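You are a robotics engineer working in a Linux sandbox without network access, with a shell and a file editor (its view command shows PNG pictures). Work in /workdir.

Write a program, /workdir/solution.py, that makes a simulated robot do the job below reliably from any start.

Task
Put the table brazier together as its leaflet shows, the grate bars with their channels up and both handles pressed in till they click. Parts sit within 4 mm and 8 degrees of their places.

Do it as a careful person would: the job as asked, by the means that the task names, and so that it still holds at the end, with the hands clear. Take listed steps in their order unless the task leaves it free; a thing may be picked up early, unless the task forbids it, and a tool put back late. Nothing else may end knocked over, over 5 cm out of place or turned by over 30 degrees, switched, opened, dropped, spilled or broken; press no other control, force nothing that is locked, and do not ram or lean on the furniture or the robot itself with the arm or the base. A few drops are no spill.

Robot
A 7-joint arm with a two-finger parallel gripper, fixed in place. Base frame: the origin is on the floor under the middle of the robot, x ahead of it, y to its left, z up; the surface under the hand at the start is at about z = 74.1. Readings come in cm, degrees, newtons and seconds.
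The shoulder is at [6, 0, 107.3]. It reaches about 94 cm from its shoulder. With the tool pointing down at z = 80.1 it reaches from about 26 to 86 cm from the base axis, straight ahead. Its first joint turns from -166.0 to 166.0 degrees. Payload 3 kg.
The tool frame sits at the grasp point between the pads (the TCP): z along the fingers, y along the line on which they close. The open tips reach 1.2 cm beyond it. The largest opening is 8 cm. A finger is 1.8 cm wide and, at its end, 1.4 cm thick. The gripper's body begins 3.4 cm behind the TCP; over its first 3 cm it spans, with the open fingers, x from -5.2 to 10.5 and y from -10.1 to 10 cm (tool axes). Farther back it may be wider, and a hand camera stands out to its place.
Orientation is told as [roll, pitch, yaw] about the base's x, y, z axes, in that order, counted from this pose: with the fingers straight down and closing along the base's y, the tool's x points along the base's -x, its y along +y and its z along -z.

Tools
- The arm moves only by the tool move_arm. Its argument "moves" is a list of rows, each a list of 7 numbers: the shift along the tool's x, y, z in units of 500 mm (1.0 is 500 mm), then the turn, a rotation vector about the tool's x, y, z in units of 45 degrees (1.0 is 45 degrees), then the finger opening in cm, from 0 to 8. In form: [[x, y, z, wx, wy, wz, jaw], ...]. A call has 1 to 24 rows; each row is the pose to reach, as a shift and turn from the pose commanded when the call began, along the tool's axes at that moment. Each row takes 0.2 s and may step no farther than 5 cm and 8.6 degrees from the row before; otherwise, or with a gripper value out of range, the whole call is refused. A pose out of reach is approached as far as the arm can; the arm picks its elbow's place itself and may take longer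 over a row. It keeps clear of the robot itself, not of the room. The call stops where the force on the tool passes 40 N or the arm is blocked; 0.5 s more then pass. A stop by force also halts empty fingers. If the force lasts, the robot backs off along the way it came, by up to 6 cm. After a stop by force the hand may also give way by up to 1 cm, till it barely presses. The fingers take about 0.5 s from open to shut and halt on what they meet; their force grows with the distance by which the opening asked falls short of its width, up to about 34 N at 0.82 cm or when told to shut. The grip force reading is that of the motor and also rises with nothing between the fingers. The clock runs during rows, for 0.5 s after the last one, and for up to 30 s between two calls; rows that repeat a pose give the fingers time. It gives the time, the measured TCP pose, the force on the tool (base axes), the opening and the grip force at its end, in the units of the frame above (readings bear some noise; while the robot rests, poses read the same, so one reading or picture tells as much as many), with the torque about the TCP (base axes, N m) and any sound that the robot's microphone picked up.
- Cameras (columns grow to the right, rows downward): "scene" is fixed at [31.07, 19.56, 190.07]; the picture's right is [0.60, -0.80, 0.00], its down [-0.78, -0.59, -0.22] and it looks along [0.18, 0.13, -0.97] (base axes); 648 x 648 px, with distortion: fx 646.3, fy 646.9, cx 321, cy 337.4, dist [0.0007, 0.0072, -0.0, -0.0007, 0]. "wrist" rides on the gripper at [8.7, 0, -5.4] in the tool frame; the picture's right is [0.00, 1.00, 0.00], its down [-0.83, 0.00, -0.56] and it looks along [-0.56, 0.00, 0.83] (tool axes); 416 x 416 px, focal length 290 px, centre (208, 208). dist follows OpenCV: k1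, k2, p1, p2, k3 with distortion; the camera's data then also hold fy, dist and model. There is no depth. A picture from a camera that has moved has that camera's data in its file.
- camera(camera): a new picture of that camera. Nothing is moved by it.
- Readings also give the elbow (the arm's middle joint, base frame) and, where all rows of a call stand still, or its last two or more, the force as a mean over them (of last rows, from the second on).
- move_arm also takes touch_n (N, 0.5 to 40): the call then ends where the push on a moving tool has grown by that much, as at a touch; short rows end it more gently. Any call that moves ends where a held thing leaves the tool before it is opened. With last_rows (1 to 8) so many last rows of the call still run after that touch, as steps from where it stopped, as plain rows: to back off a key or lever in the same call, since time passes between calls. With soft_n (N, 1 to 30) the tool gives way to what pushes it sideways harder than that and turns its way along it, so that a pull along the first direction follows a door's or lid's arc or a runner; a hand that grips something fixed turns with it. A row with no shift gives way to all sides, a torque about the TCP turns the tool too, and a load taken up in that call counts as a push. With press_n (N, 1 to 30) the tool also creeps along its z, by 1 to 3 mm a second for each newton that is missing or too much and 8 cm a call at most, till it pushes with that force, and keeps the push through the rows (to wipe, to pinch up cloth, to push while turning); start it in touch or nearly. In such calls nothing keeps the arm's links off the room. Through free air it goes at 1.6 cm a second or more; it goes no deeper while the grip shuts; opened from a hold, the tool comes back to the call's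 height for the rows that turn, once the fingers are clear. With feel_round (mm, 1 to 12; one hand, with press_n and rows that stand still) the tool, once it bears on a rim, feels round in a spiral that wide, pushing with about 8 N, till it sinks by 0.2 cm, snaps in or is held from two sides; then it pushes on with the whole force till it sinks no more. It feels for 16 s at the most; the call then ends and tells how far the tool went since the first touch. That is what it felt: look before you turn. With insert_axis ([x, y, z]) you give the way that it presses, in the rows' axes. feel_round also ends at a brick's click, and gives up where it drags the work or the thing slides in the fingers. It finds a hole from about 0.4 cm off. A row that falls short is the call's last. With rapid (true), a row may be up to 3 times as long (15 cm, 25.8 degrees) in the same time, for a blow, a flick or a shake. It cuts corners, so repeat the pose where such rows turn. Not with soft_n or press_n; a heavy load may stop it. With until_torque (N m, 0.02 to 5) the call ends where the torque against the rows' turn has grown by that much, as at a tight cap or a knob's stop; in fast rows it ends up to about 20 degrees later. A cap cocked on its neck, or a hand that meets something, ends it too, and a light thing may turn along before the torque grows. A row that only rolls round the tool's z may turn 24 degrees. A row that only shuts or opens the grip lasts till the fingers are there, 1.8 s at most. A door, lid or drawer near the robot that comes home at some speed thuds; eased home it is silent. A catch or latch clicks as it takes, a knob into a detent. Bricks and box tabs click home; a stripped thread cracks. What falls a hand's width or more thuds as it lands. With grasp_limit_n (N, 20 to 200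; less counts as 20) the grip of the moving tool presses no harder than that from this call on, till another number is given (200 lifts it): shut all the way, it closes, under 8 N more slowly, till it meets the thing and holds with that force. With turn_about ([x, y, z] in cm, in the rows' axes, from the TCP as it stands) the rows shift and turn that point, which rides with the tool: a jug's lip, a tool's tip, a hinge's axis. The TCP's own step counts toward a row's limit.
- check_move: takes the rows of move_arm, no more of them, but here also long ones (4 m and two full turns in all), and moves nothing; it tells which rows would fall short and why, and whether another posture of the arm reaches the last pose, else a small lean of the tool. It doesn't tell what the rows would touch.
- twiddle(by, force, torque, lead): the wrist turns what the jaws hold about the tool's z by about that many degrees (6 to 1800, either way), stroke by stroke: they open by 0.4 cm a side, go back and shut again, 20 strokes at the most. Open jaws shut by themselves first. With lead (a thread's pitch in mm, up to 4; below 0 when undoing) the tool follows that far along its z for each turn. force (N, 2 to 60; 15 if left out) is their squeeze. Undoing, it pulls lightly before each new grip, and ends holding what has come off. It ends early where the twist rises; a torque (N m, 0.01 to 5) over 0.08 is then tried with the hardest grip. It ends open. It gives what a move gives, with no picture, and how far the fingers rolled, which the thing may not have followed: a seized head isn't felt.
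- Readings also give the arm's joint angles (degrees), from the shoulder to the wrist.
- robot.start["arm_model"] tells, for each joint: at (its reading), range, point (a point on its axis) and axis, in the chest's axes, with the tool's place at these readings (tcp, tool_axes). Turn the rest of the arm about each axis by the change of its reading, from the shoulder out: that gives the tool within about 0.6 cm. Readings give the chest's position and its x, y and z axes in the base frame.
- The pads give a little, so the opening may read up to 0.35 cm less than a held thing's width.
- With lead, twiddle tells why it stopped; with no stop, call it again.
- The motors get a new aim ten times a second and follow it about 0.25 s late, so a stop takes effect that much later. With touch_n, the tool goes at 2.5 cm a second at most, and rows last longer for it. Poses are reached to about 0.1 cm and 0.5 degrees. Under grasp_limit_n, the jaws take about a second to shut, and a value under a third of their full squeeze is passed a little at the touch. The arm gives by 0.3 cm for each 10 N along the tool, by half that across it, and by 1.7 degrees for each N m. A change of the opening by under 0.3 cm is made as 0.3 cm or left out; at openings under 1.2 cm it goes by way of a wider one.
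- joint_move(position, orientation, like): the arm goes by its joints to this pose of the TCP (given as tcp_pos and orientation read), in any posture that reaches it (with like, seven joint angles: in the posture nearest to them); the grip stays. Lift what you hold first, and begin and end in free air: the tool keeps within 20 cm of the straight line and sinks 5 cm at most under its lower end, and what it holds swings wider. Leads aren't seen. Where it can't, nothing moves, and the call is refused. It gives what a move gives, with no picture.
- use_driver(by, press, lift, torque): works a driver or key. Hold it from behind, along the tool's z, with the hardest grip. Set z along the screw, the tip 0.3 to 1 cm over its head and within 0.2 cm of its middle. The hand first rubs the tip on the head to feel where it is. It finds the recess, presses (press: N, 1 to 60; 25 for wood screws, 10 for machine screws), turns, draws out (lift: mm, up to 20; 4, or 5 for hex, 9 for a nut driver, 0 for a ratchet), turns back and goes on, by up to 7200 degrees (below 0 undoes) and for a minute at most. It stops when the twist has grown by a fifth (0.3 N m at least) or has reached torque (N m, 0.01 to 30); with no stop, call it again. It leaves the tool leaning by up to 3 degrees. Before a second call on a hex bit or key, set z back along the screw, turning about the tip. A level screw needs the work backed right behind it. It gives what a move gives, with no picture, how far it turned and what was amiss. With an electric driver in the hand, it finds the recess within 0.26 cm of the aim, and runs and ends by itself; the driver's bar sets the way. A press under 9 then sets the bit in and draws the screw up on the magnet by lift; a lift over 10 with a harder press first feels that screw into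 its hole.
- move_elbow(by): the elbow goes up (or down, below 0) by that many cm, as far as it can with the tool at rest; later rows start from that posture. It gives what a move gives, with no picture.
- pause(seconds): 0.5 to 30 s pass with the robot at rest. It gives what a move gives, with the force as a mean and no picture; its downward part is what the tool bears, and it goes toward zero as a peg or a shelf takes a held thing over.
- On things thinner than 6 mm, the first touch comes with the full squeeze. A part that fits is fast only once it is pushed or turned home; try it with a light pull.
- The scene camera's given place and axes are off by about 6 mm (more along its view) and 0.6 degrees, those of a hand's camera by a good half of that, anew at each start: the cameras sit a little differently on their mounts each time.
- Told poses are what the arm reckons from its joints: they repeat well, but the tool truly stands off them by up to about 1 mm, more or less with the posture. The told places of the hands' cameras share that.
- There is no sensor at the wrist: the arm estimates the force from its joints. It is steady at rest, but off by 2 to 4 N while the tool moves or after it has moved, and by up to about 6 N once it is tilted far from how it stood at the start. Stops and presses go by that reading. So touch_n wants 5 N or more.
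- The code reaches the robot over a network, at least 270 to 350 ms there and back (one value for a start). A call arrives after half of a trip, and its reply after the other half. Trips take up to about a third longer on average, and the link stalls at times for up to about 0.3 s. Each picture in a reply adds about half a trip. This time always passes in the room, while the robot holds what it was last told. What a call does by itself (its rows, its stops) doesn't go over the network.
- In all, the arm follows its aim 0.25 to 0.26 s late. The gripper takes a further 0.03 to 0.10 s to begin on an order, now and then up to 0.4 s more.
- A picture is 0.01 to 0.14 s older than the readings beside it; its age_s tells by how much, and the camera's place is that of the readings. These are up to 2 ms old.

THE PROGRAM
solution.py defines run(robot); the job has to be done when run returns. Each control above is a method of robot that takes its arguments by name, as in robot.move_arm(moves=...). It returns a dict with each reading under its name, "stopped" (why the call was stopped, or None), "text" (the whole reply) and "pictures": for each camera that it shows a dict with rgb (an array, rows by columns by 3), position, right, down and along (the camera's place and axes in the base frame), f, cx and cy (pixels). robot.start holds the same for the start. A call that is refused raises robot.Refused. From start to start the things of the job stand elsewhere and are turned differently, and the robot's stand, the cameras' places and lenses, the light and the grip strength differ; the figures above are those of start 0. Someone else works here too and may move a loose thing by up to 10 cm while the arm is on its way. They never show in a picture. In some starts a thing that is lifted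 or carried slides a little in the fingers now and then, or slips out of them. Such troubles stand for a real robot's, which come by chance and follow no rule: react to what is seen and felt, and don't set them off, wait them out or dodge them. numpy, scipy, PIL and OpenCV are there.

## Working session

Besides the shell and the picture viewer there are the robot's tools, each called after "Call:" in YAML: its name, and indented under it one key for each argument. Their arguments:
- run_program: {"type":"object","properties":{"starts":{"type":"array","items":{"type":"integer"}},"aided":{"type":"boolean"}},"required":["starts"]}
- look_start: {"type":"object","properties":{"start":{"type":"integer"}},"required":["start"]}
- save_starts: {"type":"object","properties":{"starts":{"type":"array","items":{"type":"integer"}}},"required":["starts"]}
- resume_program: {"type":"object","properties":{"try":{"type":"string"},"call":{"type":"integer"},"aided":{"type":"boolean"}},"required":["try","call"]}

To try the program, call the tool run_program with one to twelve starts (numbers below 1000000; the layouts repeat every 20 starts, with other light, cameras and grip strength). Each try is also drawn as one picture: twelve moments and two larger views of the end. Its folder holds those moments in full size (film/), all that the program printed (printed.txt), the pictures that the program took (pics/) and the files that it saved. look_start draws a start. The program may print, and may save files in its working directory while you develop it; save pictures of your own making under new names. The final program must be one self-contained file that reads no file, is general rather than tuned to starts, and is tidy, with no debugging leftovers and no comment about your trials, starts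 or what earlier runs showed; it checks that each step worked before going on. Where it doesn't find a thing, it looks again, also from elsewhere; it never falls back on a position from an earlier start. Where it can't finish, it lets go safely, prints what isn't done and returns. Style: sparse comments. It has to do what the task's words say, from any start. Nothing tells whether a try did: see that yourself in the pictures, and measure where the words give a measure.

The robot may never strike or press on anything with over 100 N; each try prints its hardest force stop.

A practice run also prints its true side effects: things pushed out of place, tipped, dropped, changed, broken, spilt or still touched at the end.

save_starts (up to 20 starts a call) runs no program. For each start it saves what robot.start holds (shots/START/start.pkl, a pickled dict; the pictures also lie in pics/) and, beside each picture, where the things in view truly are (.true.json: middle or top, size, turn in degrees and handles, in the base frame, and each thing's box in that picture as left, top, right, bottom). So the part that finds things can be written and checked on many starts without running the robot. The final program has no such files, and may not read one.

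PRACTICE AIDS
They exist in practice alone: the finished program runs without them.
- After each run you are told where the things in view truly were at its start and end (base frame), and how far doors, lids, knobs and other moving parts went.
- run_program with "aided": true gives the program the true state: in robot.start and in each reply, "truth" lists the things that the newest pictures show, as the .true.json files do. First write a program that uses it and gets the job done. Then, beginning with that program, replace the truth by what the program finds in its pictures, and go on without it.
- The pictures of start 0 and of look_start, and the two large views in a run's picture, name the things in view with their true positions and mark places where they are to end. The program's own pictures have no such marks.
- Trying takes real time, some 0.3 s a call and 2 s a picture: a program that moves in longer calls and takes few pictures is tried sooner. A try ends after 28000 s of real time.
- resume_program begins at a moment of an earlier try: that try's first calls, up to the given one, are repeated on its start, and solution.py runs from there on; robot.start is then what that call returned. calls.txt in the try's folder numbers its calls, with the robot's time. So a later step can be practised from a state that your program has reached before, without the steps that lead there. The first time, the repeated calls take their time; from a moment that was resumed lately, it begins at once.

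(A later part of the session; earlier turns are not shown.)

```bash
cd /workdir && sed -n 209,676p src/g_job.py
```

```text
                poses += [T for p in unsure if p.kind is kind for T in rolled_fits(kind, p.pose, views, screens)]
                sign, part = self.likeliest(kind, poses, views)
                log("NOTE sign", kind.name, sign)  #dev
                if sign > 0.1:
                    close = nearest(views, part.pose) if sign > 0.7 else self.circle(part.centre)
                    poses = rolled_fits(kind, part.pose, close, screens)
                    poses += [] if sign > 0.7 else find_anywhere(kind, close, screens, bench.may_be_part)
                    sign, part = self.likeliest(kind, poses, close)
                    part and log_fit("stray", part, part.pose, close, screens, sign)  #dev
                if sign < (0.45 if kind is BAR else 0.3):
                    break
                bench.parts.append(part)
                self.examine(part)
                log("NOTE found", sign, carry(inv(bench.pan.pose), part.centre).round(), round(tilt_of(part.pose)), part.place and part.place.name or "")  #dev

    def examine(self, part):
        """Sees whether a part lies in a place and, from close by, how a stray one is rolled."""
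        if part.kind in (COMB, BAR, HANDLE) and part.stray:
            yaw = azimuth(part.centre) + 45
            yaw += wrap(yaw_of(part.pose) - yaw, 180)
            views = [self.look_along(part, yaw, aside, 7, back) for aside, back in ((0, 9), (-4, 0), (4, 0))]
            self.refit(part, views)
        self.bench.assign(part)

    def likeliest(self, kind, poses, views):
        parts = filter(self.bench.can_lie, (Part(kind, twins(kind, T)[0], stray=True) for T in poses))
        return max(((evidence(kind, p.pose, nearest(views, p.pose), self.bench.screens(p)), p) for p in parts),
                   key=first, default=(0, None))

    def find_pan_again(self):
        pan = self.bench.pan
        wide = self.overview(azimuth(pan.centre))
        if not self.check_pan(wide):
            screens = self.bench.screens(pan)
            tries = [settle(PAN, pan.pose @ turn(z=yaw), wide, grid((11, 0.5), (11, 0.5), 0, 0, 0, (4, 2)),
                            [1, 1, 0.01, 0.01, 0.01, 2], slack=4) for yaw in range(-30, 31, 10)]
            self.bench.move_pan(max(tries, key=first)[1])
            log("NOTE pan refound", max(tries, key=first)[0])  #dev
        return wide

    def check_pan(self, views):
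        """Follows the pan, which slides easily; false if the pictures don't show it nearby."""
        pan, sigma = self.bench.pan, [0.03, 0.03, 0.001, 0.001, 0.001, 0.05]
        screens = self.bench.screens(pan)
        T = fit(PAN, pan.pose, views, sigma, screens, (2, 1.3))
        quality = support(PAN, T, views, screens)
        better, moved = settle(PAN, T, views, grid((1.2, 0.1), (1.2, 0.1), 0, 0, 0, (3, 0.75)), sigma, screens)
        if better > max(quality + 0.06, 0.4):
            quality, T = better, moved
        before = pan.pose  #dev
        if quality > 0.35:
            self.bench.move_pan(T)
        log_fit("pan", pan, before, views, screens, quality)  #dev
        return quality > 0.35

    def refit(self, part, views):
        """Finds a part near its known pose; false if the newest picture doesn't show it there."""
        screens = self.bench.screens(part)
        kind = part.kind.plain() if part.stray or part.place else part.model
        sigma = (1, 1, 0.3, 5, 3, 3) if len(views) > 1 else (1, 1, 0.03, 0.7, 0.2, 3)
        offsets = grid((0.8, 0.1), (0.6, 0.075), 0, 0, 0, (1.5, 0.75))
        before = part.pose  #dev
        part.pose = settle(kind, part.pose, views, offsets, sigma, screens)[1]
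        if len(views) > 1 and (part.kind is BAR or part.stray and tilt_of(part.pose) > 20):
            unrolled = part.pose  #dev
            part.pose = true_roll(part.kind, part.pose, views, screens)
            log("NOTE roll" if abs(tilt_of(unrolled) - tilt_of(part.pose)) > 10 else "roll", round(tilt_of(unrolled)), round(tilt_of(part.pose)), *[support(kind.plain(), T, views, screens, 99) for T in (unrolled, part.pose)])  #dev
        quality = support(kind, part.pose, views[-1:], screens)
        log_fit("refit", part, before, views, screens, quality)  #dev
        return quality > (0.35 if kind.cue else 0.5)

    def check_hold(self):
        """Finds how the part sits in the fingers: it may be askew, or have slid."""
        if not self.arm.squeezes():
            raise Slip("the fingers are empty")
        part, pinch, view = self.held, self.pinch, self.look()
        kind, screens = part.kind.plain(), [(PAN.shape, self.bench.pan.pose)]
        frame = view.tool @ self.hold @ pinch.frame
        askew = np.degrees(np.arcsin((self.hold @ pinch.frame)[1, 2]))
        rolls, sigma = [askew], [0.15, 0.01, 0.15, 0.1, 2, 0.1]
        if pinch.round or self.arm.opening > pinch.width + 0.03:
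            rolls = range(-14, 15, 2) if pinch.round else np.linspace(askew, 0, int(abs(askew) / 4) + 1)
            sigma = [0.15, 0.05, 0.15, 3, 2, 0.3]
        starts = [frame @ turn(x=roll) @ inv(pinch.frame) for roll in rolls]
        before = starts[len(starts) // 2]
        pads = view.tool @ shift(z=0.5)
        local = inv(pads) @ before
        slides = inv(local) @ shift(z=0.45) @ grid((0.3, 0.1), 0, (0.55, 0.08), 0, (9, 1)) @ local
        starts += [search(kind, before, [view], slides, 3, screens)[0][1]]
        starts += [pads @ shift(z=z) @ local for z in (0.3, 0.6)]

        def merit(T):
            x, _, z, _, pitch, _ = untwist(inv(pads) @ T @ inv(local))
            return support(kind, T, [view], screens) - 0.02 * (3 * abs(x) + max(z, -4 * z) + abs(pitch) / 8)

        part.pose = max((fit(kind, T, [view], sigma, screens, (4, 2.5, 1.5)) for T in starts), key=merit)
        log_fit("hold", part, before, [view], screens, support(kind, part.pose, [view], screens))  #dev
        self.hold = inv(view.tool) @ part.pose
        return view

    # -- taking

    def choose(self, place, shoves=4, strays=True):
        """The loose part that is easiest to bring to a place, and the grip for it. Strays go first."""
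        bench, goal = self.bench, self.bench.pan.pose @ place.pose
        loose = bench.candidates(place, strays)
        if not loose:
            raise Mishap(f"no {place.kind.name} was found")
        limit, part, grip = np.inf, loose[0], None
        for rank, other in enumerate(loose):
            cost, found = bench.plan(other, goal, limit - rank)
            if found:
                limit, part, grip = cost + rank, other, found
        if (grip is None or grip.awkward) and shoves and self.make_room(part, goal, limit):
            return self.choose(place, shoves - 1, strays)
        if grip is None and part.stray and strays:
            return self.choose(place, shoves, False)
        if grip is None:
            self.doubts.append(part.centre)
            raise Mishap(f"the hand can't get at the {place.kind.name}")
        log("plan", limit, grip.pinch.tilt, untwist(grip.hand @ DOWN)[[0, 2, 4]])  #dev
        return part, grip

    def make_room(self, part, goal, limit):
        if part.mounted:
            return (part.kind is COMB or np.linalg.norm(part.centre - SHOULDER) > 80) and self.pull_tray(part.kind)
        return self.widen_gap(part) or self.push(part, goal, limit) or self.drag(part, goal, limit)

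    def widen_gap(self, part):
        """Moves the combs' tray and the pan apart if a part has fallen between them."""
        bench = self.bench
        space = bench.before_leaflets(bench.pan.points).min() - 1
        widened = bench.in_front(part) and not bench.set_back and (
            self.pull_tray(COMB) or space > 1 and self.slide_pan(min(space, 6.5)))
        if widened:
            self.review(part.centre)
        return widened

    def slide_pan(self, distance):
        bench, shove = self.bench, self.bench.pan_push(distance)
        if shove:
            log("NOTE slide pan", distance, tilt_of(shove[0].tool @ DOWN))  #dev
            start = bench.pan.pose
            short = self.sweep(*shove, force=30) - shove[1]
            bench.move_pan(shift(*short) @ start @ shift(y=distance))
            self.find_pan_again()
            log("NOTE pan went", untwist(inv(start) @ bench.pan.pose))  #dev
            bench.set_back += (inv(start) @ bench.pan.pose)[1, 3]
            bench.set_back *= bench.set_back > 1
            self.reviewed = None
        return bool(shove)

    def push(self, part, goal, limit):
        """Pushes a part to where the hand gets at it; false if the fingers don't get behind it."""
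        shove = self.bench.clearing(part, goal, limit, self.bench.pushing)
        if shove:
            move, way = shove
            log("NOTE push", part.kind.name, way, limit, tilt_of(move.tool @ DOWN))  #dev
            gone = self.sweep(move, way + 0.4 * unit(way), force=10)
            part.pose = shift(*gone - 0.4 * unit(gone)) @ part.pose
            self.review(part.centre)
        return bool(shove)

    def sweep(self, move, way, force, pinching=False):
        """Lowers the fingers behind or round something and moves it along; gives the way that they went."""
        arm, gone = self.arm, np.zeros(3)
        self.travel(move.back(4), move.opening)
        if not arm.feel(move.tool, 2.0, 6) or abs(arm.pose - move.tool)[2, 3] < 0.2:
            if pinching:
                arm.grip(0)
            arm.feel(shift(*way) @ arm.aim, 2.5, force)
            gone = (arm.pose - move.tool)[:3, 3] * [1, 1, 0]
            if pinching:
                arm.grip(move.opening)
            arm.follow(shift(*-0.4 * unit(way)) @ arm.aim)
        arm.follow(above(arm.aim, 4), pace=1.0)
        return gone

    def drag(self, part, goal, limit):
        """Slides a part by its top, a little at a time, and no more once its tray comes along."""
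        bench = self.bench
        shove = bench.may_drag and bench.clearing(part, goal, limit, bench.dragging)
        if shove:
            log("NOTE drag", part.kind.name, shove[1], limit)  #dev
            before = np.array([p.centre for p in bench.parts])
            part.pose = shift(*self.rub(shove[0], 3 * unit(shove[1]), 5)) @ part.pose
            if part.stray:
                self.review(part.centre)
            self.survey()
            shifts = [np.linalg.norm(before - p.centre, axis=1).min() for p in bench.parts if p.kind is HANDLE]
            bench.may_drag = max(shifts, default=0) < 1
            log("NOTE tray", np.array(shifts))  #dev
        return bool(shove)

    def slide_home(self, place):
        """Slides a brick that has just missed its bay into it; false if there is none."""
        bench = self.bench
        for part in bench.candidates(place, True):
            if shove := bench.homing(part, bench.pan.pose @ place.pose):
                log("NOTE home", shove[1], tilt_of(part.pose), tilt_of(shove[0].tool @ DOWN))  #dev
                bench.failed.append(shove[0].tool)
                self.rub(*shove, 5)
                self.review(part.centre)
                return True
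        return False

    def pull_tray(self, kind):
        pulls = self.bench.pulls[kind]
        shove = len(pulls) < 1 + (kind is BAR) and self.bench.tray_pull(kind)
        if shove:
            log("NOTE pull", kind.name, shove[1], tilt_of(shove[0].tool @ DOWN))  #dev
            pulls.append((shove[0], self.slide_tray(kind, *shove)))
            self.survey()
        return bool(shove)

    def tidy(self):
        """Slides the pan back once the gap is empty, and the emptied trays that were drawn far."""
        bench = self.bench
        if any(map(bench.in_front, bench.parts)):
            return
        if bench.set_back:
            self.slide_pan(-bench.set_back)
        for kind, pulls in bench.pulls.items():
            way = sum(gone for _, gone in pulls)
            if np.linalg.norm(way) > 4.4 and not any(place.kind is kind for place in self.undone()):
                move, gone = pulls[-1]
                move.tool = shift(*gone) @ move.tool
                pulls.clear()
                self.slide_tray(kind, move, unit(way) - way)

    def slide_tray(self, kind, move, way):
        gone = self.sweep(move, way, 25, pinching=True) if kind is BAR else self.rub(move, way, 12)
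        for stand in (s for s in self.bench.stands if s.kind is STANDS[kind]):
            stand.pose = shift(*gone) @ stand.pose
        return gone

    def rub(self, move, way, force):
        arm = self.arm
        self.travel(move.back(4), move.opening)
        arm.feel(move.back(-0.7), 1.5, 6)
        gone = arm.rub(way, force) if abs(arm.pose - move.tool)[2, 3] < 0.4 else 0 * way
        with contextlib.suppress(Upset):
            arm.follow(above(arm.aim, 4), pace=1.0)
        return gone

    def approach(self, part, grip):
        move = self.bench.easiest(self.bench.picks(part, grip), part)[1]
        if move is None:
            raise Mishap(f"the {part.kind.name} can't be taken as planned")
        log("   lean", tilt_of(move.tool @ DOWN), "wrist", wrist_turn(move.tool), stretch(move.tool), move.opening, np.array(self.bench.room(move.tool, move.opening, part)))  #dev
        return move

    def aim_at(self, part, grip):
        """Finds a part on its tray exactly, from two sides."""
        views = [self.look_along(part, heading_of(self.approach(part, grip).tool), 4, 8)]
        if self.refit(part, views):
            move = self.approach(part, grip)
            self.travel(move.back(grip.pinch.depth + 2), max(move.opening, 4))
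            if self.refit(part, views + [self.look()]):
                part.stray = part.kind is BAR and tilt_of(part.pose) > 15
                return
        self.bench.parts.remove(part)
        raise Mishap(f"the {part.kind.name} is not where it was")

    def pick(self, part, grip):
        arm, pinch = self.arm, grip.pinch
        if not part.stray:
            self.aim_at(part, grip)
        move = self.approach(part, grip)
        if part.stray or abs(untwist(inv(arm.aim) @ move.tool)[3:]).max() > 8:
            self.travel(move.back(pinch.depth + 2 + part.stray), move.opening)
        if not part.stray:
            arm.follow(move.back(pinch.depth + 0.5), jaw=move.opening)
        spare = max(0.3, (grip.bite - 0.6 * pinch.depth) * part.stray)
        thin = pinch.depth < 0.6
        for wider in (0, 0.5) if part.stray else (0,):
            if wider:
                arm.follow(shift(*0.6 * move.way) @ arm.aim, pace=1.0)
                arm.grip(move.opening + wider)
            if not arm.feel(move.back(-0.3 * thin), 2.0, 7) or (arm.pose - move.tool)[:3, 3] @ move.way < spare:
                if thin:
                    arm.ease()
                arm.grip(0)
                break
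        if not (arm.squeezes() and pinch.width - 0.3 < arm.opening < max(pinch.width + 0.2, move.opening - 0.3)):
            self.bench.failed.append(move.tool)
            arm.grip(max(arm.jaw, move.opening))
            arm.follow(move.back(pinch.depth + 3), pace=1.0)
            raise Upset(f"the fingers did not get round the {part.kind.name}")
        self.held, self.pinch, self.hold = part, pinch, pinch.centred(inv(arm.pose) @ move.pose)
        self.taken, self.tries = move, 2 * grip.direct
        aside = self.bench.way_out(part, move)
        if aside.any():
            log("NOTE way out", aside)  #dev
            arm.follow(above(arm.aim, 0.5), shift(*aside) @ above(arm.aim, 0.5), pace=0.7)
        arm.follow(above(arm.aim, 3), pace=0.7)
        if abs((self.hold @ pinch.frame)[1, 2]) > 0.06 or part.stray:
            self.check_hold()

    # -- putting

    def put(self, place):
        arm, bench, part = self.arm, self.bench, self.held
        kind, depth = part.kind, HANDLING[part.kind].seat
        move = bench.easiest(bench.puts(part, bench.pan.pose @ place.pose, self.hold, self.pinch), part)[1]
        if move is None:
            raise Mishap(f"the {kind.name} can't be set down as it is held")
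        seat = inv(bench.pan.pose) @ move.pose
        log("put", untwist(inv(place.pose) @ seat), np.array(bench.room(move.tool, move.opening, part)), stretch(move.tool), wrist_turn(move.tool))  #dev
        hover = RIM - BOARD if kind is POT else depth + 1.3
        self.travel(above(move.tool, hover))
        arm.heard = ""
        slack = {HANDLE: 1.5, BRICK: 0.2}.get(kind, 0.3)
        for attempt, nudge in enumerate(NUDGES):
            if not self.check_pan([self.check_hold()]) and self.tries:
                self.find_pan_again()
                raise Mishap("the pan was not where it had been")
            tool = bench.pan.pose @ seat @ shift(*nudge) @ inv(self.hold)
            arm.follow(above(tool, depth + 0.7), pace=1.5)
            arm.follow(above(tool, depth + 0.3))
            arm.feel(above(tool, -0.1 if kind is BRICK else -0.2), 1.2, 6)
            log("seated", arm.pose[2, 3] - tool[2, 3], arm.force)  #dev
            if arm.pose[2, 3] > tool[2, 3] + slack and (kind is POT or attempt) and kind is not BAR:
                arm.wriggle()
                log("seated", arm.pose[2, 3] - tool[2, 3], arm.force, "wriggled")  #dev
            if arm.pose[2, 3] < tool[2, 3] + slack:
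                part.pose, part.stray = bench.pan.pose @ place.pose, True
                return self.let_go(move.way, {BAR: 0.25, BRICK: 0.25, GUTTER: 0.32}.get(kind, 0.4))
            arm.follow(above(tool, hover), pace=1.0)
        raise Upset(f"the {kind.name} does not go in")

    def let_go(self, way, play):
        arm, self.held = self.arm, None
        arm.ease()
        arm.grip(max(self.pinch.width, arm.opening) + play)
        arm.follow(shift(*max(2.5, self.pinch.depth + 1) * way) @ arm.aim, pace=0.6)

    def press(self, part):
        """Presses a handle with the shut fingers till it clicks."""
        arm = self.arm

        def clicked():
            return "snap" in arm.heard or "click" in arm.heard

        for spot in (0, 3, -3):
            tool = level(carry(part.pose, [spot, 0, HANDLE.height + 1.2]), heading_of(arm.aim)) @ DOWN
            self.travel(above(tool, 2.5), 0.0)
            arm.feel(above(tool, -1), 1.2, 6)
            for _ in range(10):
                if arm.force[2] < 27:
                    arm.send([above(arm.aim, -0.1), above(arm.aim, -0.2)], press_n=30)
            if not clicked():
                arm.send([above(arm.aim, -0.1 * step) for step in range(1, 16)])
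            log("pressed", arm.pose[2, 3] - tool[2, 3], arm.force, arm.heard)  #dev
            arm.follow(above(tool, 3), pace=1.0)
            if clicked():
                return
        raise Upset("the handle did not click")

    def check_place(self, part):
        """Looks from two sides whether a part sits in its place, and its neighbours still do."""
        bench, kind = self.bench, part.kind
        heading = yaw_of(bench.frame) + 90 if kind is POT else heading_of(self.arm.aim)
        views = [self.look_along(part, heading, aside, 6.5) for aside in (-3.5, 3.5)]
        self.check_pan(views)
        beside = [p for p in bench.others(part) if p.kind is kind and np.linalg.norm(p.centre - part.centre) < 7]
        for other in [part] + beside:
            place, before = other.place, other.pose
            seen = self.refit(other, views)
            log("placed", kind.name, seen, untwist(inv(before) @ other.pose))  #dev
            if not (seen and bench.assign(other)):
                other.place, other.pose = place, before
                raise Upset(f"a {kind.name} does not sit right")

    def lay_down(self):
        """Lays what is held aside, as upright as the hand can, or else back where it was."""
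        arm, bench, part = self.arm, self.bench, self.held
        rests = bench.rests(part, bench.pan.pose @ self.undone()[0].pose)
        move = bench.easiest(bench.lays(rests, self.hold, self.pinch), part)[1] or self.taken
        log("NOTE lay", carry(inv(bench.pan.pose), move.pose[:3, 3]).round(), round(tilt_of(move.pose)), "lean", round(tilt_of(move.tool @ DOWN)))  #dev
        bench.failed.append(move.tool)
        self.travel(above(move.tool, 3))
        self.check_hold()
        arm.feel(move.pose @ inv(self.hold), 2.0, 6)
        bench.parts.remove(part)
        self.doubts.append(carry(move.pose, part.kind.middle))
        self.let_go(move.way, 0.6)

    # -- the whole

    def undone(self):
        return [place for place in PLACES if not (self.bench and self.bench.occupant(place))
                or place.kind is HANDLE and place not in self.clicked]

    def fill(self, place):
        bench, kind = self.bench, place.kind
        log("=====", place.name)  #dev
        if not self.held and not bench.occupant(place):
            if self.slide_home(place):
                return
            part, grip = self.choose(place)
            if part.stray and (self.reviewed is None or np.linalg.norm((part.centre - self.reviewed)[:2]) > 8):
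                return self.review(part.centre)
            self.reviewed = None
            self.pick(part, grip)
        part = self.held or bench.occupant(place)
        if self.held:
            self.tries -= 1
            if self.tries < 0:
                return self.lay_down()
            self.put(place)
        if kind is HANDLE:
            self.press(part)
            self.clicked.add(place)
        self.check_place(part)

    def step(self):
        if self.held:
            self.check_hold()
            return self.fill(self.undone()[0])
        if self.doubts:
            return self.review(self.doubts.pop())
        if any(map(self.bench.lacks, KIT)):
            self.survey()
        self.tidy()
        for place in self.undone()[:1]:
            self.fill(place)

    def assemble(self):
        self.prepare()
        steps = collections.Counter()
        while (self.undone() or self.doubts) and steps[len(self.undone())] < 20:
            steps[len(self.undone())] += 1
            save_state(self)  #dev
            try:
                self.step()
            except Mishap as mishap:
                print(f"trying again: {mishap}")
                log("MISHAP", mishap)  #dev
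                if isinstance(mishap, Upset):
                    self.doubts = [self.arm.pose[:3, 3]]
                else:
                    steps[len(self.undone())] += 2
                if isinstance(mishap, Slip) and self.held:
                    self.bench.parts.remove(self.held)
                    self.held = None

    def withdraw(self):
        """Lays down what is still held, and takes the hand away from the work."""
        if self.held:
            self.lay_down()
        if self.bench:
            heading = azimuth(self.bench.pan.centre)
            self.travel(level([*SHOULDER[:2], self.bench.frame[2, 3] + CEILING], heading) @ shift(40) @ DOWN, 8)


def run(robot):
    robot = Spy(robot)  #dev
    job = Job(robot)
    job.prepare = (lambda: 0) if restore(job) else job.prepare  #dev
    for stage in (job.assemble, job.withdraw):
        try:
            stage()
        except (Mishap, robot.Refused) as problem:
            print(f"stopped: {problem}")
        log_truth(job)  #dev
    left = ", ".join(place.name for place in job.undone())
    print(f"not done: {left}" if left else "the brazier is assembled")
```

```bash
cd /workdir && cat src/d_find.py && cat src/e_arm.py
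```

```text
# ---------------------------------------------------------------- finding things

BENCH_GUESS = 74.0
WORK_AREA = (-60, 60), (-40, 28)
ANY_POSE = 1, 1, 1, 15, 5, 5


def seen_spot(view, height):
    eye, along = view.pose[:3, 3], view.pose[:3, 2]
    return eye + along * (height - eye[2]) / along[2]


def find_pan(views, bench):
    """The pan's pose, roughly, with how well the pictures bear it out."""
    z = bench + RIM - 2
    patches = [patch for view in views
               for patch in Plan(view, shift(*seen_spot(view, z)), 50, 50).dark_patches((14.5, 9), 2)]
    found = []
    for _, T in sorted(patches, key=lambda patch: -patch[0])[:3]:
        if T[:2, 1] @ T[:2, 3] < 0:
            T = T @ turn(z=180)
        T = T @ shift(0, -MIDDLE, bench - z)
        T = search(PAN, T, views, grid((3, 0.5), (3, 0.5), (1.4, 0.7), 0, 0, (8, 2)), 4)[0][1]
        T = fit(PAN, T, views, [2, 2, 2, 0.01, 0.01, 3])
        found.append((support(PAN, T, views), T))
    return max(found, key=first)


def overlap(a, A, b, B):
    """The share of one part's middle line that lies inside another part's footprint."""
    line = carry(inv(B) @ A, np.linspace(-1, 1, 15)[:, None] * [a.half[0], 0, 0])
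    return (abs(line[:, :2]) < np.add(b.half, 0.5)).all(1).mean()


def find_parts(kind, views, frame, count, screens, wanted):
    """Poses of a kind of part standing about on the frame's plane, each with how clear it is."""
    lift = kind.height - min(1.0, kind.height / 2)
    peaks = [(*peak, view) for view in views
             for peak in Plan(view, frame @ shift(z=lift), *WORK_AREA).outlines(kind, count + 2)]
    swing = 0 if kind is POT else (6, 0.75) if kind.half[0] > 9 else (10, 2)
    found, least = [], 0.66 if kind is BRICK else 0.41
    for score, T, view in sorted(peaks, key=first, reverse=True):
        T = T @ shift(z=-lift)
        sure = [other for q, other in found if q > least + 0.12]
        if score < 0.35 or len(sure) > count or len(found) >= count + (10 if len(sure) < count else 4):
            break
        if wanted(T) and not any(overlap(kind, T, kind, other) > 0.6 for other in sure):
            T = search(kind, T, [view], grid((1.6, 0.2), (0.8, 0.2)), 2, screens)[0][1]
            tries = [settle(kind, T @ shift(z=abs(roll) / 50) @ turn(x=roll), views,
                            grid((0.6, 0.3), (1.05, 0.15), 0, 0, 0, swing), [1, 1, 0.3, 4, 3, 3], screens, 1)
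                     for roll in ((0, 22, -22) if kind is GUTTER else (0,))]
            quality, T = max(tries, key=first)
            astray = max(0, abs(T[2, 3] - frame[2, 3]) - 0.4) / 4 + (not wanted(T))
            found.append((quality * min(1.0, 0.5 + 0.7 * score) - astray, T))
            log("   cand", kind.name, score, quality, found[-1][0], untwist(inv(frame) @ T)[:3].round(1), round(tilt_of(T)))  #dev
    return [(quality, T) for quality, T in found if quality > least]


def fresh_segments(view, screens):
    """The straight edges in a picture that no known thing accounts for, as the rays to their ends."""
    known = np.zeros(view.size[::-1], np.uint8)
    for shape, T in screens + view.fingers():
        edges = Edges(view, shape, T, screens)
        if len(edges):
            strokes = view.project(carry(T, edges.points[:, None] + [[-0.3], [0.3]] * edges.tangents[:, None]))
            cv2.polylines(known, strokes.round().astype(np.int32), False, 1, 3)
    found = [cv2.createLineSegmentDetector().detect(np.uint8(127 * np.log(view.rgb[..., c] / 40 + 1)))[0]
             for c in (0, 2)]
    ends = np.vstack([np.zeros((1, 2, 2))] + [f.reshape(-1, 2, 2) for f in found if f is not None])
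    taken = view.sample(np.linspace(ends[:, 0], ends[:, 1], 12, axis=1), known).mean(1)
    return view.rays(ends[(np.linalg.norm(ends[:, 1] - ends[:, 0], axis=1) > 20) & (taken < 0.7)])


def meeting_lines(a, rays_a, b, rays_b):
    """The stretches in space on which segments of two pictures agree."""
    eye, other = a.pose[:3, 3], b.pose[:3, 3]
    plane_a, plane_b = (unit(np.cross(rays[:, 0], rays[:, 1])) for rays in (rays_a, rays_b))
    i, j = np.nonzero(abs(plane_a @ plane_b.T) < 0.985)
    ends, others = (origin + rays * ((plane @ (point - origin))[:, None, None] / (rays @ plane[..., None] + 1e-9))
                    for origin, rays, point, plane in ((eye, rays_a[i], other, plane_b[j]),
                                                       (other, rays_b[j], eye, plane_a[i])))
    along = unit(ends[:, 1:] - ends[:, :1])
    s, t = (np.sort(((e - ends[:, :1]) * along).sum(2)) for e in (ends, others))
    shared = np.c_[np.maximum(s, t)[:, 0], np.minimum(s, t)[:, 1]]
    return (ends[:, :1] + shared[..., None] * along)[shared[:, 1] - shared[:, 0] > 2]


def fresh_lines(kind, views, screens, wanted, count):
    """The clearest straight edges in space that might belong to a part of this kind."""
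    segments = [(view, fresh_segments(view, screens)) for view in views]
    lines = np.vstack([meeting_lines(*a, *b) for a, b in itertools.combinations(segments, 2)])
    length = np.linalg.norm(lines[:, 1] - lines[:, 0], axis=1)
    keep = (length < 2 * kind.half[0] + 1) & wanted(lines)
    points = np.linspace(lines[keep, 0], lines[keep, 1], 8, axis=1)
    score = np.zeros(len(points))
    for view in views:
        pixels = view.project(points)
        du, dv = (pixels[:, -1] - pixels[:, 0]).T
        way = np.round(np.arctan2(du, -dv) * DIRECTIONS / np.pi).astype(int) % DIRECTIONS
        u, v = np.clip(pixels.round(), 0, view.size - 1).astype(int).T
        seen = view.clear(points.reshape(-1, 3), screens).reshape(-1, 8).T
        score += (seen * (view.edge_maps(2)[way, v, u] / 100 - 0.25)).mean(0) * np.sqrt(length[keep])
    while count and score.max(initial=0) > 0:
        a, b = points[score.argmax(), [0, -1]]
        score[np.linalg.norm(np.cross(points - a, unit(b - a)), axis=2).max(1) < 0.6] = 0
        count -= 1
        yield a, b


def poses_on_line(kind, a, b):
    """Poses, each with offsets to try, that lay one of a part's long edges on a line."""
    rails = []
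    for point in kind.shape.points[abs(kind.shape.tangents[:, 0]) > 0.999] * [0, 1, 1]:
        if all(np.linalg.norm(point - other) > 0.45 for other in rails):
            rails.append(point)
    x, y, z = unit(b - a)
    frame = level((a + b) / 2, np.degrees(np.arctan2(y, x))) @ turn(y=-np.degrees(np.arcsin(z)))
    slides = grid((max(0, kind.half[0] - np.linalg.norm(b - a) / 2) + 0.3, 0.3))
    offsets = np.vstack([slides @ shift(*kind.middle - rail) for rail in rails])
    return [(frame @ turn(x=roll) @ shift(*-kind.middle), offsets)
            for roll in np.linspace(0, 180 if kind is BRICK else 360, 20, endpoint=False)]


def poses_on_blobs(views, screens, wanted):
    """Poses for the pot, each with offsets to try, where blue patches of two pictures meet."""
    sights, centres = [], []
    for view in views:
        _, _, stats, middles = cv2.connectedComponentsWithStats(np.uint8(blue(*np.moveaxis(view.image, 2, 0)) > 0.5))
        sights += [(view.pose[:3, 3], ray) for ray in view.rays(middles[1:][stats[1:, 4] > 120])]
    for (a, u), (b, v) in itertools.combinations(sights, 2):
        if u @ v < 0.98 and (a != b).any():
            s, t = np.linalg.lstsq(np.c_[u, -v], b - a, rcond=None)[0]
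            ends = np.array([a + s * u, b + t * v])
            if np.linalg.norm(ends[0] - ends[1]) < 1.2 and wanted(ends[None])[0]:
                centres.append(ends.mean(0))
    centres = np.reshape([c for c in centres if all(s.gap(carry(inv(T), [c]))[0] > 1 for s, T in screens)], (-1, 3))
    near = np.linalg.norm(centres[:, None] - centres, axis=2) < 1.2
    lies = [np.eye(4), turn(y=180)] + [turn(z=yaw) @ turn(y=a) for a in (45, 90, 135) for yaw in range(0, 360, 30)]
    for _ in range(3):
        if near.any():
            group = near[near.sum(1).argmax()].copy()
            near[group] = near[:, group] = False
            yield from ((shift(*centres[group].mean(0)) @ lie @ shift(*-POT.middle), grid(*[(0.9, 0.3)] * 3))
                        for lie in lies)


def rolled_fits(kind, T, views, screens, thorough=False):
    """The poses near T, rolled any way about the part's length, that lie on the pictures' edges."""
    step = {BAR: 30, GUTTER: 90, HANDLE: 10}.get(kind, 360)
    offsets = grid((0.8, 0.2), (0.45, 0.15), (0.3, 0.15))
    tries = [settle(kind.plain(), T @ shift(*kind.middle) @ turn(x=roll) @ shift(*-kind.middle), views, offsets,
                    ANY_POSE, screens, int(thorough or roll == 0)) for roll in range(0, 360, step)]
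    return [T for _, T in tries]


def true_roll(kind, T, views, screens):
    """Long edges look much alike however a part is rolled; close pictures of the cross edges tell."""
    def merit(S):
        return support(kind.plain(), S, views, screens, cross_weight=99) + 0.04 * (S is T)

    return T if merit(T) > 0.8 else max([T] + rolled_fits(kind, T, views, screens, kind is BAR), key=merit)


def find_anywhere(kind, views, screens, wanted):
    """Poses in which a part of this kind may have come to lie."""
    plain, guesses = kind.plain(), []
    if kind is POT:
        groups = [poses_on_blobs(views, screens, wanted)]
    else:
        groups = [poses_on_line(kind, *line) for line in fresh_lines(kind, views, screens, wanted, 10)]
    for group in groups:
        found = [search(plain, T, nearest(views, T), offsets, 3, screens)[0] for T, offsets in group]
        guesses += sorted(found, key=first)[-(6 if kind is POT else 2):]
    return [fit(plain, T, nearest(views, T), ANY_POSE, screens, (4, 2.5, 1.3))
            for _, T in sorted(guesses, key=first)[-12:]]


def nearest(views, T):
    """The few closest pictures that have a pose in sight."""
    return sorted((v for v in views if v.inside(v.project(T[:3, 3]), -20)),
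                  key=lambda v: np.linalg.norm((v.pose - T)[:3, 3]))[:5]


def find_leaflets(views, pan):
    """For each x of the pan's frame, the y at which the white cards behind the work begin."""
    x, y = np.arange(-70, 70, 0.5), np.arange(10, 45, 0.5)
    X, Y = np.meshgrid(x, y)
    points, votes = carry(pan, np.dstack([X, Y, 0 * X])), 0
    for view in views:
        r, _, b = np.moveaxis(view.sample(view.project(points)) / np.median(view.image, axis=(0, 1)), 2, 0)
        seen = view.clear(points.reshape(-1, 3), [(PAN.shape, pan)]).reshape(X.shape)
        votes = votes + seen * np.where((b > 1.7) & (b > 1.2 * r), 1, -1)
    white = cv2.morphologyEx((votes > 0).astype(np.uint8), cv2.MORPH_OPEN, np.ones((4, 8)))
    front = np.where(white.any(0), y[white.argmax(0)], 30)
    return x, grey_erosion(grey_opening(front, 70), 7)


# ---------------------------------------------------------------- the arm

DOWN = turn(y=180)
SHOULDER = np.array([6.0, 0.0, 107.3])
REACH = 71.2


class Mishap(Exception):
    """A step did not go as planned."""


class Upset(Mishap):
    """Things near the hand may have moved."""


class Slip(Upset):
    """The part has left the fingers."""


class Stuck(Mishap):
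    """The arm can't get there in its present posture."""


def azimuth(point):
    return np.degrees(np.arctan2(point[1] - SHOULDER[1], point[0] - SHOULDER[0]))


def from_flange(T):
    return (SHOULDER - T[:3, 3]) @ T[:3, :3] + [0, 0, 20.7]


def wrist_turn(T):
    """How far the last joint is from the middle of its range."""
    x, y, _ = from_flange(T)
    return wrap(np.degrees(np.arctan2(y, x)) - 45)


def stretch(T):
    """The distance from the shoulder to the wrist."""
    x, y, z = from_flange(T)
    return np.hypot(z, np.hypot(x, y) - 8.8)


def heading_of(T):
    """The tool's turn about the plumb line, counted on as the wrist winds."""
    R = T @ DOWN
    guess = wrist_turn(T) + azimuth(T[:3, 3]) + 45
    return guess + wrap(np.degrees(np.arctan2(R[1, 0] - R[0, 1], R[0, 0] + R[1, 1])) - guess)


def between(A, B, shares):
    """Tool poses on the way from A to B, turning the way that the wrist allows."""
    a, b = (np.r_[T[:3, 3], heading_of(T), untwist(turn(z=-heading_of(T)) @ T @ DOWN)[3:]] for T in (A, B))
    return [level(v[:3], v[3]) @ turn(*v[4:]) @ DOWN for v in (a + t * (b - a) for t in shares)]


def looking(target, yaw, slant, distance):
    """The tool pose whose camera looks at a point, heading `yaw` and `slant` off the plumb line."""
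    camera = level(target, yaw) @ turn(y=34.2 - slant) @ DOWN @ shift(*-MOUNT[:3, 3]) @ MOUNT
    return camera @ shift(z=-distance) @ inv(MOUNT)


class Arm:
    def __init__(self, robot):
        self.robot, self.jaw, self.heard = robot, 8.0, ""
        self.note(robot.start)
        self.aim = self.pose

    def note(self, reading):
        self.reading, self.opening = reading, reading["opening"]
        self.heard += str(reading.get("heard") or "")
        self.force = np.array(reading.get("mean force", reading["force"]))
        self.pose = shift(*reading["tcp_pos"])
        self.pose[:3, :3] = Rotation.from_euler("xyz", reading["orientation"], degrees=True).as_matrix()
        self.pose = self.pose @ DOWN

    def send(self, poses, jaws=None, **options):
        back = inv(self.aim)
        rows = [[*map(float, untwist(back @ T) / [50, 50, 50, 45, 45, 45]), float(jaw)]
                for T, jaw in zip(poses, jaws or [self.jaw] * len(poses))]
        self.note(self.robot.move_arm(moves=rows, **options))
        self.jaw = rows[-1][6]
        miss = untwist(inv(poses[-1]) @ self.pose)
        stopped = self.reading["stopped"]
        log_move(self, len(rows), miss, options)  #dev
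        # Joint friction leaves small misses; making up for more than half of one overshoots.
        self.aim = self.pose if stopped or np.linalg.norm(miss[:3]) > 1 else poses[-1] @ twist(miss / 2)
        if stopped and "left the tool" in stopped:
            raise Slip("the part slipped out of the fingers")
        if np.linalg.norm(miss / [1, 1, 1, 5, 5, 5]) > 0.4 and any("out of reach" in key for key in self.reading):
            raise Stuck("the arm fell short")
        return stopped

    def follow(self, *targets, jaw=None, pace=4.4):
        """Goes through free air by way of the targets, slowing down at each."""
        self.jaw = self.jaw if jaw is None else jaw
        rows, last = [], self.aim
        for target in targets:
            way = between(last, target, np.linspace(0, 1, 5))
            step = untwist(inv(way[0]) @ way[1]) * 4
            need = max(np.linalg.norm(step[:3]) / pace, np.linalg.norm(step[3:]) / 8)
            speeds = np.r_[0.35, 0.7, np.ones(max(0, int(np.ceil(need - 2)))), 0.7, 0.35] if need > 0.2 else [1]
            leg = between(last, target, np.cumsum(speeds) / np.sum(speeds))
            if rows and len(rows[-1]) + len(leg) <= 24:
                rows[-1] += leg
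            else:
                rows += [leg[i:i + 24] for i in range(0, len(leg), 24)]
            last = target
        for call in rows:
            if self.send(call):
                raise Upset("the hand met something on its way")

    def feel(self, target, speed, force):
        """Goes straight to the target; true if something was touched on the way."""
        n = int(np.clip(np.ceil(np.linalg.norm((target - self.aim)[:3, 3]) / speed / 0.2), 1, 24))
        return self.send(between(self.aim, target, np.arange(1, n + 1) / n), touch_n=force)

    def unwind(self, top):
        """Goes up to free air in front of the robot, and into the plain posture with the elbow up."""
        heading = azimuth(self.pose[:3, 3])
        home = level([*SHOULDER[:2], top + 4], heading) @ shift(44) @ DOWN
        with contextlib.suppress(self.robot.Refused):
            self.note(self.robot.move_elbow(by=15))
        for target in (above(self.aim, top - self.aim[2, 3]), home):
            with contextlib.suppress(Stuck):
                self.follow(target, pace=3)
        if self.pose[2, 3] > top - 1:
            with contextlib.suppress(self.robot.Refused):
                self.note(self.robot.joint_move(position=home[:3, 3].tolist(), orientation=[0, 0, heading],
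                                                like=[heading, -5, 0, 143, 0, 42, 0]))
        self.aim = self.pose

    def rub(self, way, force):
        """Presses down on what the fingertips touch and takes it along; gives the way gone."""
        start = self.pose
        for _ in range(3):
            left = way - (self.aim - start)[:3, 3] * [1, 1, 0]
            steps = np.r_[np.zeros(4), np.linspace(0, 1, 20)]
            if not self.send([shift(*t * left) @ self.aim for t in steps], press_n=force):
                break
        self.aim = self.pose
        return (self.pose - start)[:3, 3] * [1, 1, 0]

    def wriggle(self):
        """Feels round, pressing lightly downward, till what is held sinks in."""
        self.send([self.aim] * 3, press_n=8, feel_round=2, insert_axis=[float(c) for c in -self.aim[2, :3]])
        self.aim = self.pose

    def ease(self):
        self.send([above(self.pose, 0.03)])

    def grip(self, jaw):
        if self.send([self.aim] * 2, [jaw] * 2):
            self.send([self.aim] * 2, [jaw] * 2)

    def squeezes(self):
        return self.jaw == 0 and self.opening > 0.2 and self.reading["grip_force"] > 5
```

```bash
cd /workdir && ls; ls -d runs/* 2>/dev/null | tail -12; cat lg.sh; cat dev/lib.py | head -60
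```

```text
build.py
dev
e1.py
e2.py
e3.py
ed.py
geo.py
lg.sh
lst.py
mont.py
mv.sh
o1.txt
o2.txt
pics
pk.py
runs
shots
show.py
sm.py
solution.py
src
src_v1
src_v2
src_v3
src_v4
src_v5
src_v6
start0
t1.py
t10.py
t11.py
t12.py
t13.py
t14.py
t15.py
t16.py
t17.py
t18.py
t19.py
t2.py
t20.py
t21.py
t22.py
t23.py
t24.py
t25.py
t26.py
t27.py
t28.py
t29.py
t3.py
t30.py
t31.py
t32.py
t33.py
t34.py
t35.py
t36.py
t37.py
t38.py
t39.py
t4.py
t40.py
t41.py
t42.py
t43.py
t44.py
t45.py
t46.py
t47.py
t48.py
t49.py
t5.py
t50.py
t51.py
t6.py
t7.py
t8.py
t9.py
v
runs/043_start105
runs/044_start101
runs/045_start101
runs/046_start101
runs/047_start108
runs/047_start109
runs/047_start110
runs/047_start111
runs/047_start112
runs/047_start113
runs/047_start114
runs/047_start115
#!/bin/bash
# lg.sh run from to [m]
f=$(ls -d /workdir/runs/$1)/log.txt
if [ -z "$4" ]; then sed -n "/===== $2/,/===== $3/p" $f | grep -v "mv#\|cand\| pan pan\|TRUTH" | sed 's/  */ /g; s/\[ /[/g' | cut -c1-150
else sed -n "/===== $2/,/===== $3/p" $f | grep -v "cand\|TRUTH" | sed 's/ q \[.*el [0-9]*//; s/  */ /g; s/\[ /[/g; s/the force on the tool changed by as much as was ask.*/touch/' | cut -c1-220; fi
import glob,pickle,json,sys,time
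for f in sorted(glob.glob('/workdir/src/*.py')): exec(compile(open(f).read(),f,'exec'))
np.set_printoptions(precision=2,suppress=True,linewidth=200)
def truth(s):
    seen={}
    for c in('scene','wrist'):
        for t in json.load(open(f'/workdir/shots/{s}/pics/000_{c}.true.json'))['things']: seen[(t['name'],tuple(t['centre']))]=t
    return list(seen.values())
def overlay(v,items,S=832,bx=None,screens=(),g=.7,text=''):
    x0,y0,w=bx or (0,0,v.size[0]);k=S/w
    im=cv2.resize((255*(v.rgb[y0:y0+w,x0:x0+w]/255.)**g).astype(np.uint8),(S,S),interpolation=cv2.INTER_CUBIC)
    for it in items:
        e=Edges(v,it[0],it[1],[s for s in screens if s[1] is not it[1]])
        if len(e):
            for p in e.trace(it[1])[1]: cv2.circle(im,tuple(int(x) for x in ((p+.5-[x0,y0])*k-.5)*16),14,it[2] if len(it)>2 else (0,255,0),-1,cv2.LINE_AA,4)
    cv2.putText(im,text,(4,16),0,.55,(255,255,0),2)
    return im
def sheet(ims,out='/workdir/v/a.png',n=3):
    ims=list(ims)+[0*ims[0]]*(-len(ims)%n)
    cv2.imwrite(out,np.vstack([np.hstack(ims[i:i+n]) for i in range(0,len(ims),n)])[...,::-1])
def log(*a): print(*[round(float(x), 2) if isinstance(x, (float, np.floating)) else x for x in a])
def load(d):
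    st,pics=pickle.load(open(f'/workdir/{d}/pics.pkl','rb'));err={'scene':np.eye(4),'wrist':np.eye(4)};V={};tr={}
    for tag,cam,p,o,t in pics:
        V.setdefault(tag,[]).append(View(p,cam,err,o))
        for x in t or []: tr[(x['name'],tuple(x['centre']))]=x
    return st,V,err,list(tr.values())
def states(run,name='states'):
    fh=open(glob.glob('/workdir/runs/'+run)[0]+'/%s.pkl'%name,'rb');S=[]
    while True:
        try: S.append(pickle.load(fh))
        except EOFError: return S
PL=PLACES
def bench_of(st):
    K={k.name:k for k in (*KIT,*STANDS.values())};b=Bench(st['frame'],st['leaflets']);b.pan.pose=st['pan']
    b.homes=[T for n,T in st.get('homes',()) if n=='firebrick']
    b.set_back=st.get('set_back',0.)
    b.stands=[Part(K[n],T) for n,T in st['rails']]
    for n,T,place,*more in st['parts']:
        b.parts.append(Part(K[n],T,*more));b.parts[-1].place=next((p for p in PL if p.name==place),None)
    return b
```

```bash
cd /workdir && ls runs/047_start115 && grep -n "cand\|stock\|NOTE\|MISHAP" runs/047_start115/log.txt | sed 's/  */ /g' | cut -c1-120 | head -90; ls dev; sed -n 1,80p dev/spy.py 2>/dev/null
```

```text
calls.txt
film
film.png
fits.pkl
log.txt
pics
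printed.txt
solution.py
states.pkl
19: cand firebrick 0.94 0.85 0.85 [ 28.7 -20. -0. ] 0
20: cand firebrick 0.77 0.45 0.45 [ 6.8 -21.5 -0.3] 5
21: cand firebrick 0.76 0.84 0.84 [ 38.7 -10.9 -0. ] 1
22: cand firebrick 0.73 0.6 0.6 [-27.5 4.3 -0. ] 2
23: cand firebrick 0.73 0.69 0.69 [-29.5 14.9 0.3] 4
24: cand firebrick 0.73 0.65 0.65 [-27.6 8.4 -0.1] 5
25: cand firebrick 0.71 0.65 0.65 [-27.6 8.4 -0.1] 5
26: cand firebrick 0.71 0.82 0.82 [36.6 8.7 -0.1] 11
27: cand firebrick 0.7 0.62 0.62 [-28.9 1. -0.3] 2
28: cand firebrick 0.7 0.59 0.59 [-26.9 -5.8 0.3] 4
29: cand firebrick 0.7 0.66 0.65 [-28.9 0.7 0. ] 1
30: cand firebrick 0.69 0.62 0.61 [-27.5 4.8 -0. ] 7
31: cand firebrick 0.68 0.57 0.56 [-24.1 -8.4 0.1] 3
32: cand firebrick 0.68 0.58 0.57 [-27.1 -2. -0. ] 7
33: cand grease pot 0.89 0.78 0.78 [ 21.7 -19.1 0.1] 0
34: cand grease pot 0.6 0.32 0.3 [-12.8 -21.6 -0.2] 3
35: cand grease pot 0.55 0.33 0.29 [-12.6 -21.5 -0.3] 3
36: cand grease pot 0.55 0.33 0.29 [-12.8 -21.3 -0.3] 1
37: cand grease pot 0.55 0.34 0.3 [-12.6 -21.6 -0.3] 2
38: cand gutter 0.82 0.7 0.7 [ -2.3 -22.4 0. ] 0
39: cand gutter 0.47 0.33 0.27 [-14.1 -21.9 0.1] 0
40: cand gutter 0.41 0.33 0.26 [-14.1 -21.9 0.1] 1
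41: cand gutter 0.4 0.21 0.16 [36.6 -6.1 -0.3] 50
42: cand gutter 0.38 0.19 0.11 [37.6 -9.3 -0.6] 15
43: cand comb 0.77 0.7 0.7 [ -2.1 -17.9 -0. ] 0
44: cand comb 0.69 0.35 -0.65 [ -1.1 -10.4 -0.4] 12
45: cand comb 0.63 0.37 0.35 [ -1.6 -21.2 -0.3] 6
46: cand comb 0.62 0.69 0.65 [ -2. -14.1 0. ] 1
47: cand comb 0.59 0.32 0.29 [ -4. -23.2 -0.4] 3
48: cand comb 0.54 0.25 -0.79 [-15.6 0.8 -0.4] 2
49: cand grate bar 0.82 0.65 0.65 [-32.7 -11.6 0.1] 0
50: cand grate bar 0.81 0.66 0.66 [-32.9 -8.2 0. ] 0
51: cand grate bar 0.79 0.65 0.65 [-33.1 -4.8 -0. ] 0
52: cand grate bar 0.78 0.63 0.63 [-33.2 -1.4 -0. ] 0
53: cand grate bar 0.77 0.65 0.65 [-33.4 2. 0. ] 0
54: cand grate bar 0.67 0.67 0.65 [-33.5 5.4 0. ] 0
55: cand grate bar 0.62 0.65 0.61 [-33.7 8.8 0. ] 0
56: cand grate bar 0.6 0.27 0.25 [16.6 0.2 -0.2] 10
57: cand grate bar 0.56 0.57 0.26 [31.4 16. -1.4] 8
58: cand grate bar 0.55 0.6 0.43 [-33.7 12.2 0.8] 6
59: cand grate bar 0.53 0.12 0.11 [37.3 1.4 0.4] 9
60: cand grate bar 0.51 0.36 0.31 [ 2.1 -23.5 -0.2] 15
61: cand grate bar 0.51 0.67 0.58 [-33.8 12.3 -0.1] 1
62: cand grate bar 0.49 0.1 0.09 [ 37.5 -12.8 0. ] 13
63: cand grate bar 0.48 0.56 0.22 [31.3 16. -1.4] 10
64: cand grate bar 0.47 0.2 0.17 [38.1 -3.5 0.2] 2
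65: cand grate bar 0.47 0.12 0.1 [37.5 -8. 0.1] 16
66: cand grate bar 0.47 0.11 0.09 [36.2 1.3 0.4] 2
67: cand grate bar 0.45 0.29 0.23 [ 6.8 -23.9 0.3] 14
68: cand handle 0.68 0.71 0.69 [21.8 2.1 -0. ] 0
69: cand handle 0.66 0.71 0.68 [21.7 -9.4 -0. ] 0
70: cand handle 0.54 0.35 0.3 [29.8 15.3 -0.2] 5
71: cand handle 0.53 0.35 0.3 [29.5 14.8 0.3] 5
72: cand handle 0.51 0.34 0.29 [ 2.1 -20.6 -0.1] 1
73: cand handle 0.5 0.26 0.22 [ 1.4 -23.8 -0.3] 3
74:stock firebrick 0.85 [ 28.71 -19.96 0.89] 0.4
75:stock firebrick 0.84 [ 38.68 -10.85 0.87] 1.33
76:stock firebrick 0.82 [36.6 8.67 0.77] 10.62
77:stock grease pot 0.78 [ 21.7 -19.09 0.98] 0.31
78:stock gutter 0.7 [ -2.27 -22.36 0.93] 0.34
79:stock comb 0.7 [ -2.12 -17.94 0.89] 0.4
80:stock firebrick 0.69 [-29.48 14.88 1.16] 3.57
81:stock handle 0.69 [21.75 2.11 0.9 ] 0.15
82:stock handle 0.68 [21.74 -9.38 0.9 ] 0.16
83:stock grate bar 0.66 [-32.89 -8.19 2.15] 0.09
84:stock grate bar 0.65 [-33.09 -4.77 2.09] 0.19
85:stock grate bar 0.65 [-33.37 2.01 2.12] 0.38
86:stock grate bar 0.65 [-32.72 -11.59 2.22] 0.43
87:stock comb 0.65 [ -1.98 -14.13 0.91] 0.78
88:stock grate bar 0.65 [-33.53 5.42 2.1 ] 0.43
89:stock grate bar 0.63 [-33.22 -1.37 2.08] 0.25
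90:stock grate bar 0.61 [-33.69 8.82 2.1 ] 0.43
91:NOTE survey
104: cand firebrick 0.94 0.85 0.85 [ 28.7 -19.9 -0. ] 0
105: cand firebrick 0.78 0.46 0.46 [ 6.8 -21.5 -0.3] 6
106: cand firebrick 0.75 0.65 0.65 [-27.7 8.5 -0.2] 5
107: cand firebrick 0.74 0.84 0.84 [ 38.7 -10.9 -0. ] 2
108: cand firebrick 0.73 0.66 0.66 [-27.8 10.3 -0.3] 4
109: cand firebrick 0.73 0.65 0.65 [-29. 4.1 0. ] 1
110: cand firebrick 0.72 0.69 0.69 [-29.5 15. 0.3] 2
111: cand firebrick 0.72 0.57 0.57 [-27. -5.4 -0.1] 6
112: cand firebrick 0.72 0.71 0.71 [-29.3 8.1 0.2] 5
113: cand firebrick 0.71 0.83 0.83 [36.6 8.7 -0.2] 11
114: cand firebrick 0.71 0.55 0.55 [-24.1 -8.4 0.1] 3
115: cand firebrick 0.71 0.62 0.61 [-29. 1. -0.4] 1
116: cand firebrick 0.69 0.64 0.63 [-27.9 12.3 -0.4] 2
117: cand firebrick 0.69 0.66 0.65 [-37.3 9.8 0. ] 2
118: cand grease pot 0.89 0.78 0.78 [ 21.7 -19.1 0.1] 0
119: cand grease pot 0.57 0.33 0.29 [-12.9 -22.6 0. ] 3
120: cand grease pot 0.56 0.36 0.32 [ 8.3 -22.4 -0.2] 2
D.json
D2.json
base0.py
cal.pkl
cands.pkl
collect.py
dimfit.py
drop.py
e1.py
e2.py
e3.py
e4.py
e5.py
e6.py
e7.py
e8.py
e9.py
h_comb.py
lib.py
log.py
pans.pkl
rev.py
reviewed.pkl
skip.py
stock.pkl
```

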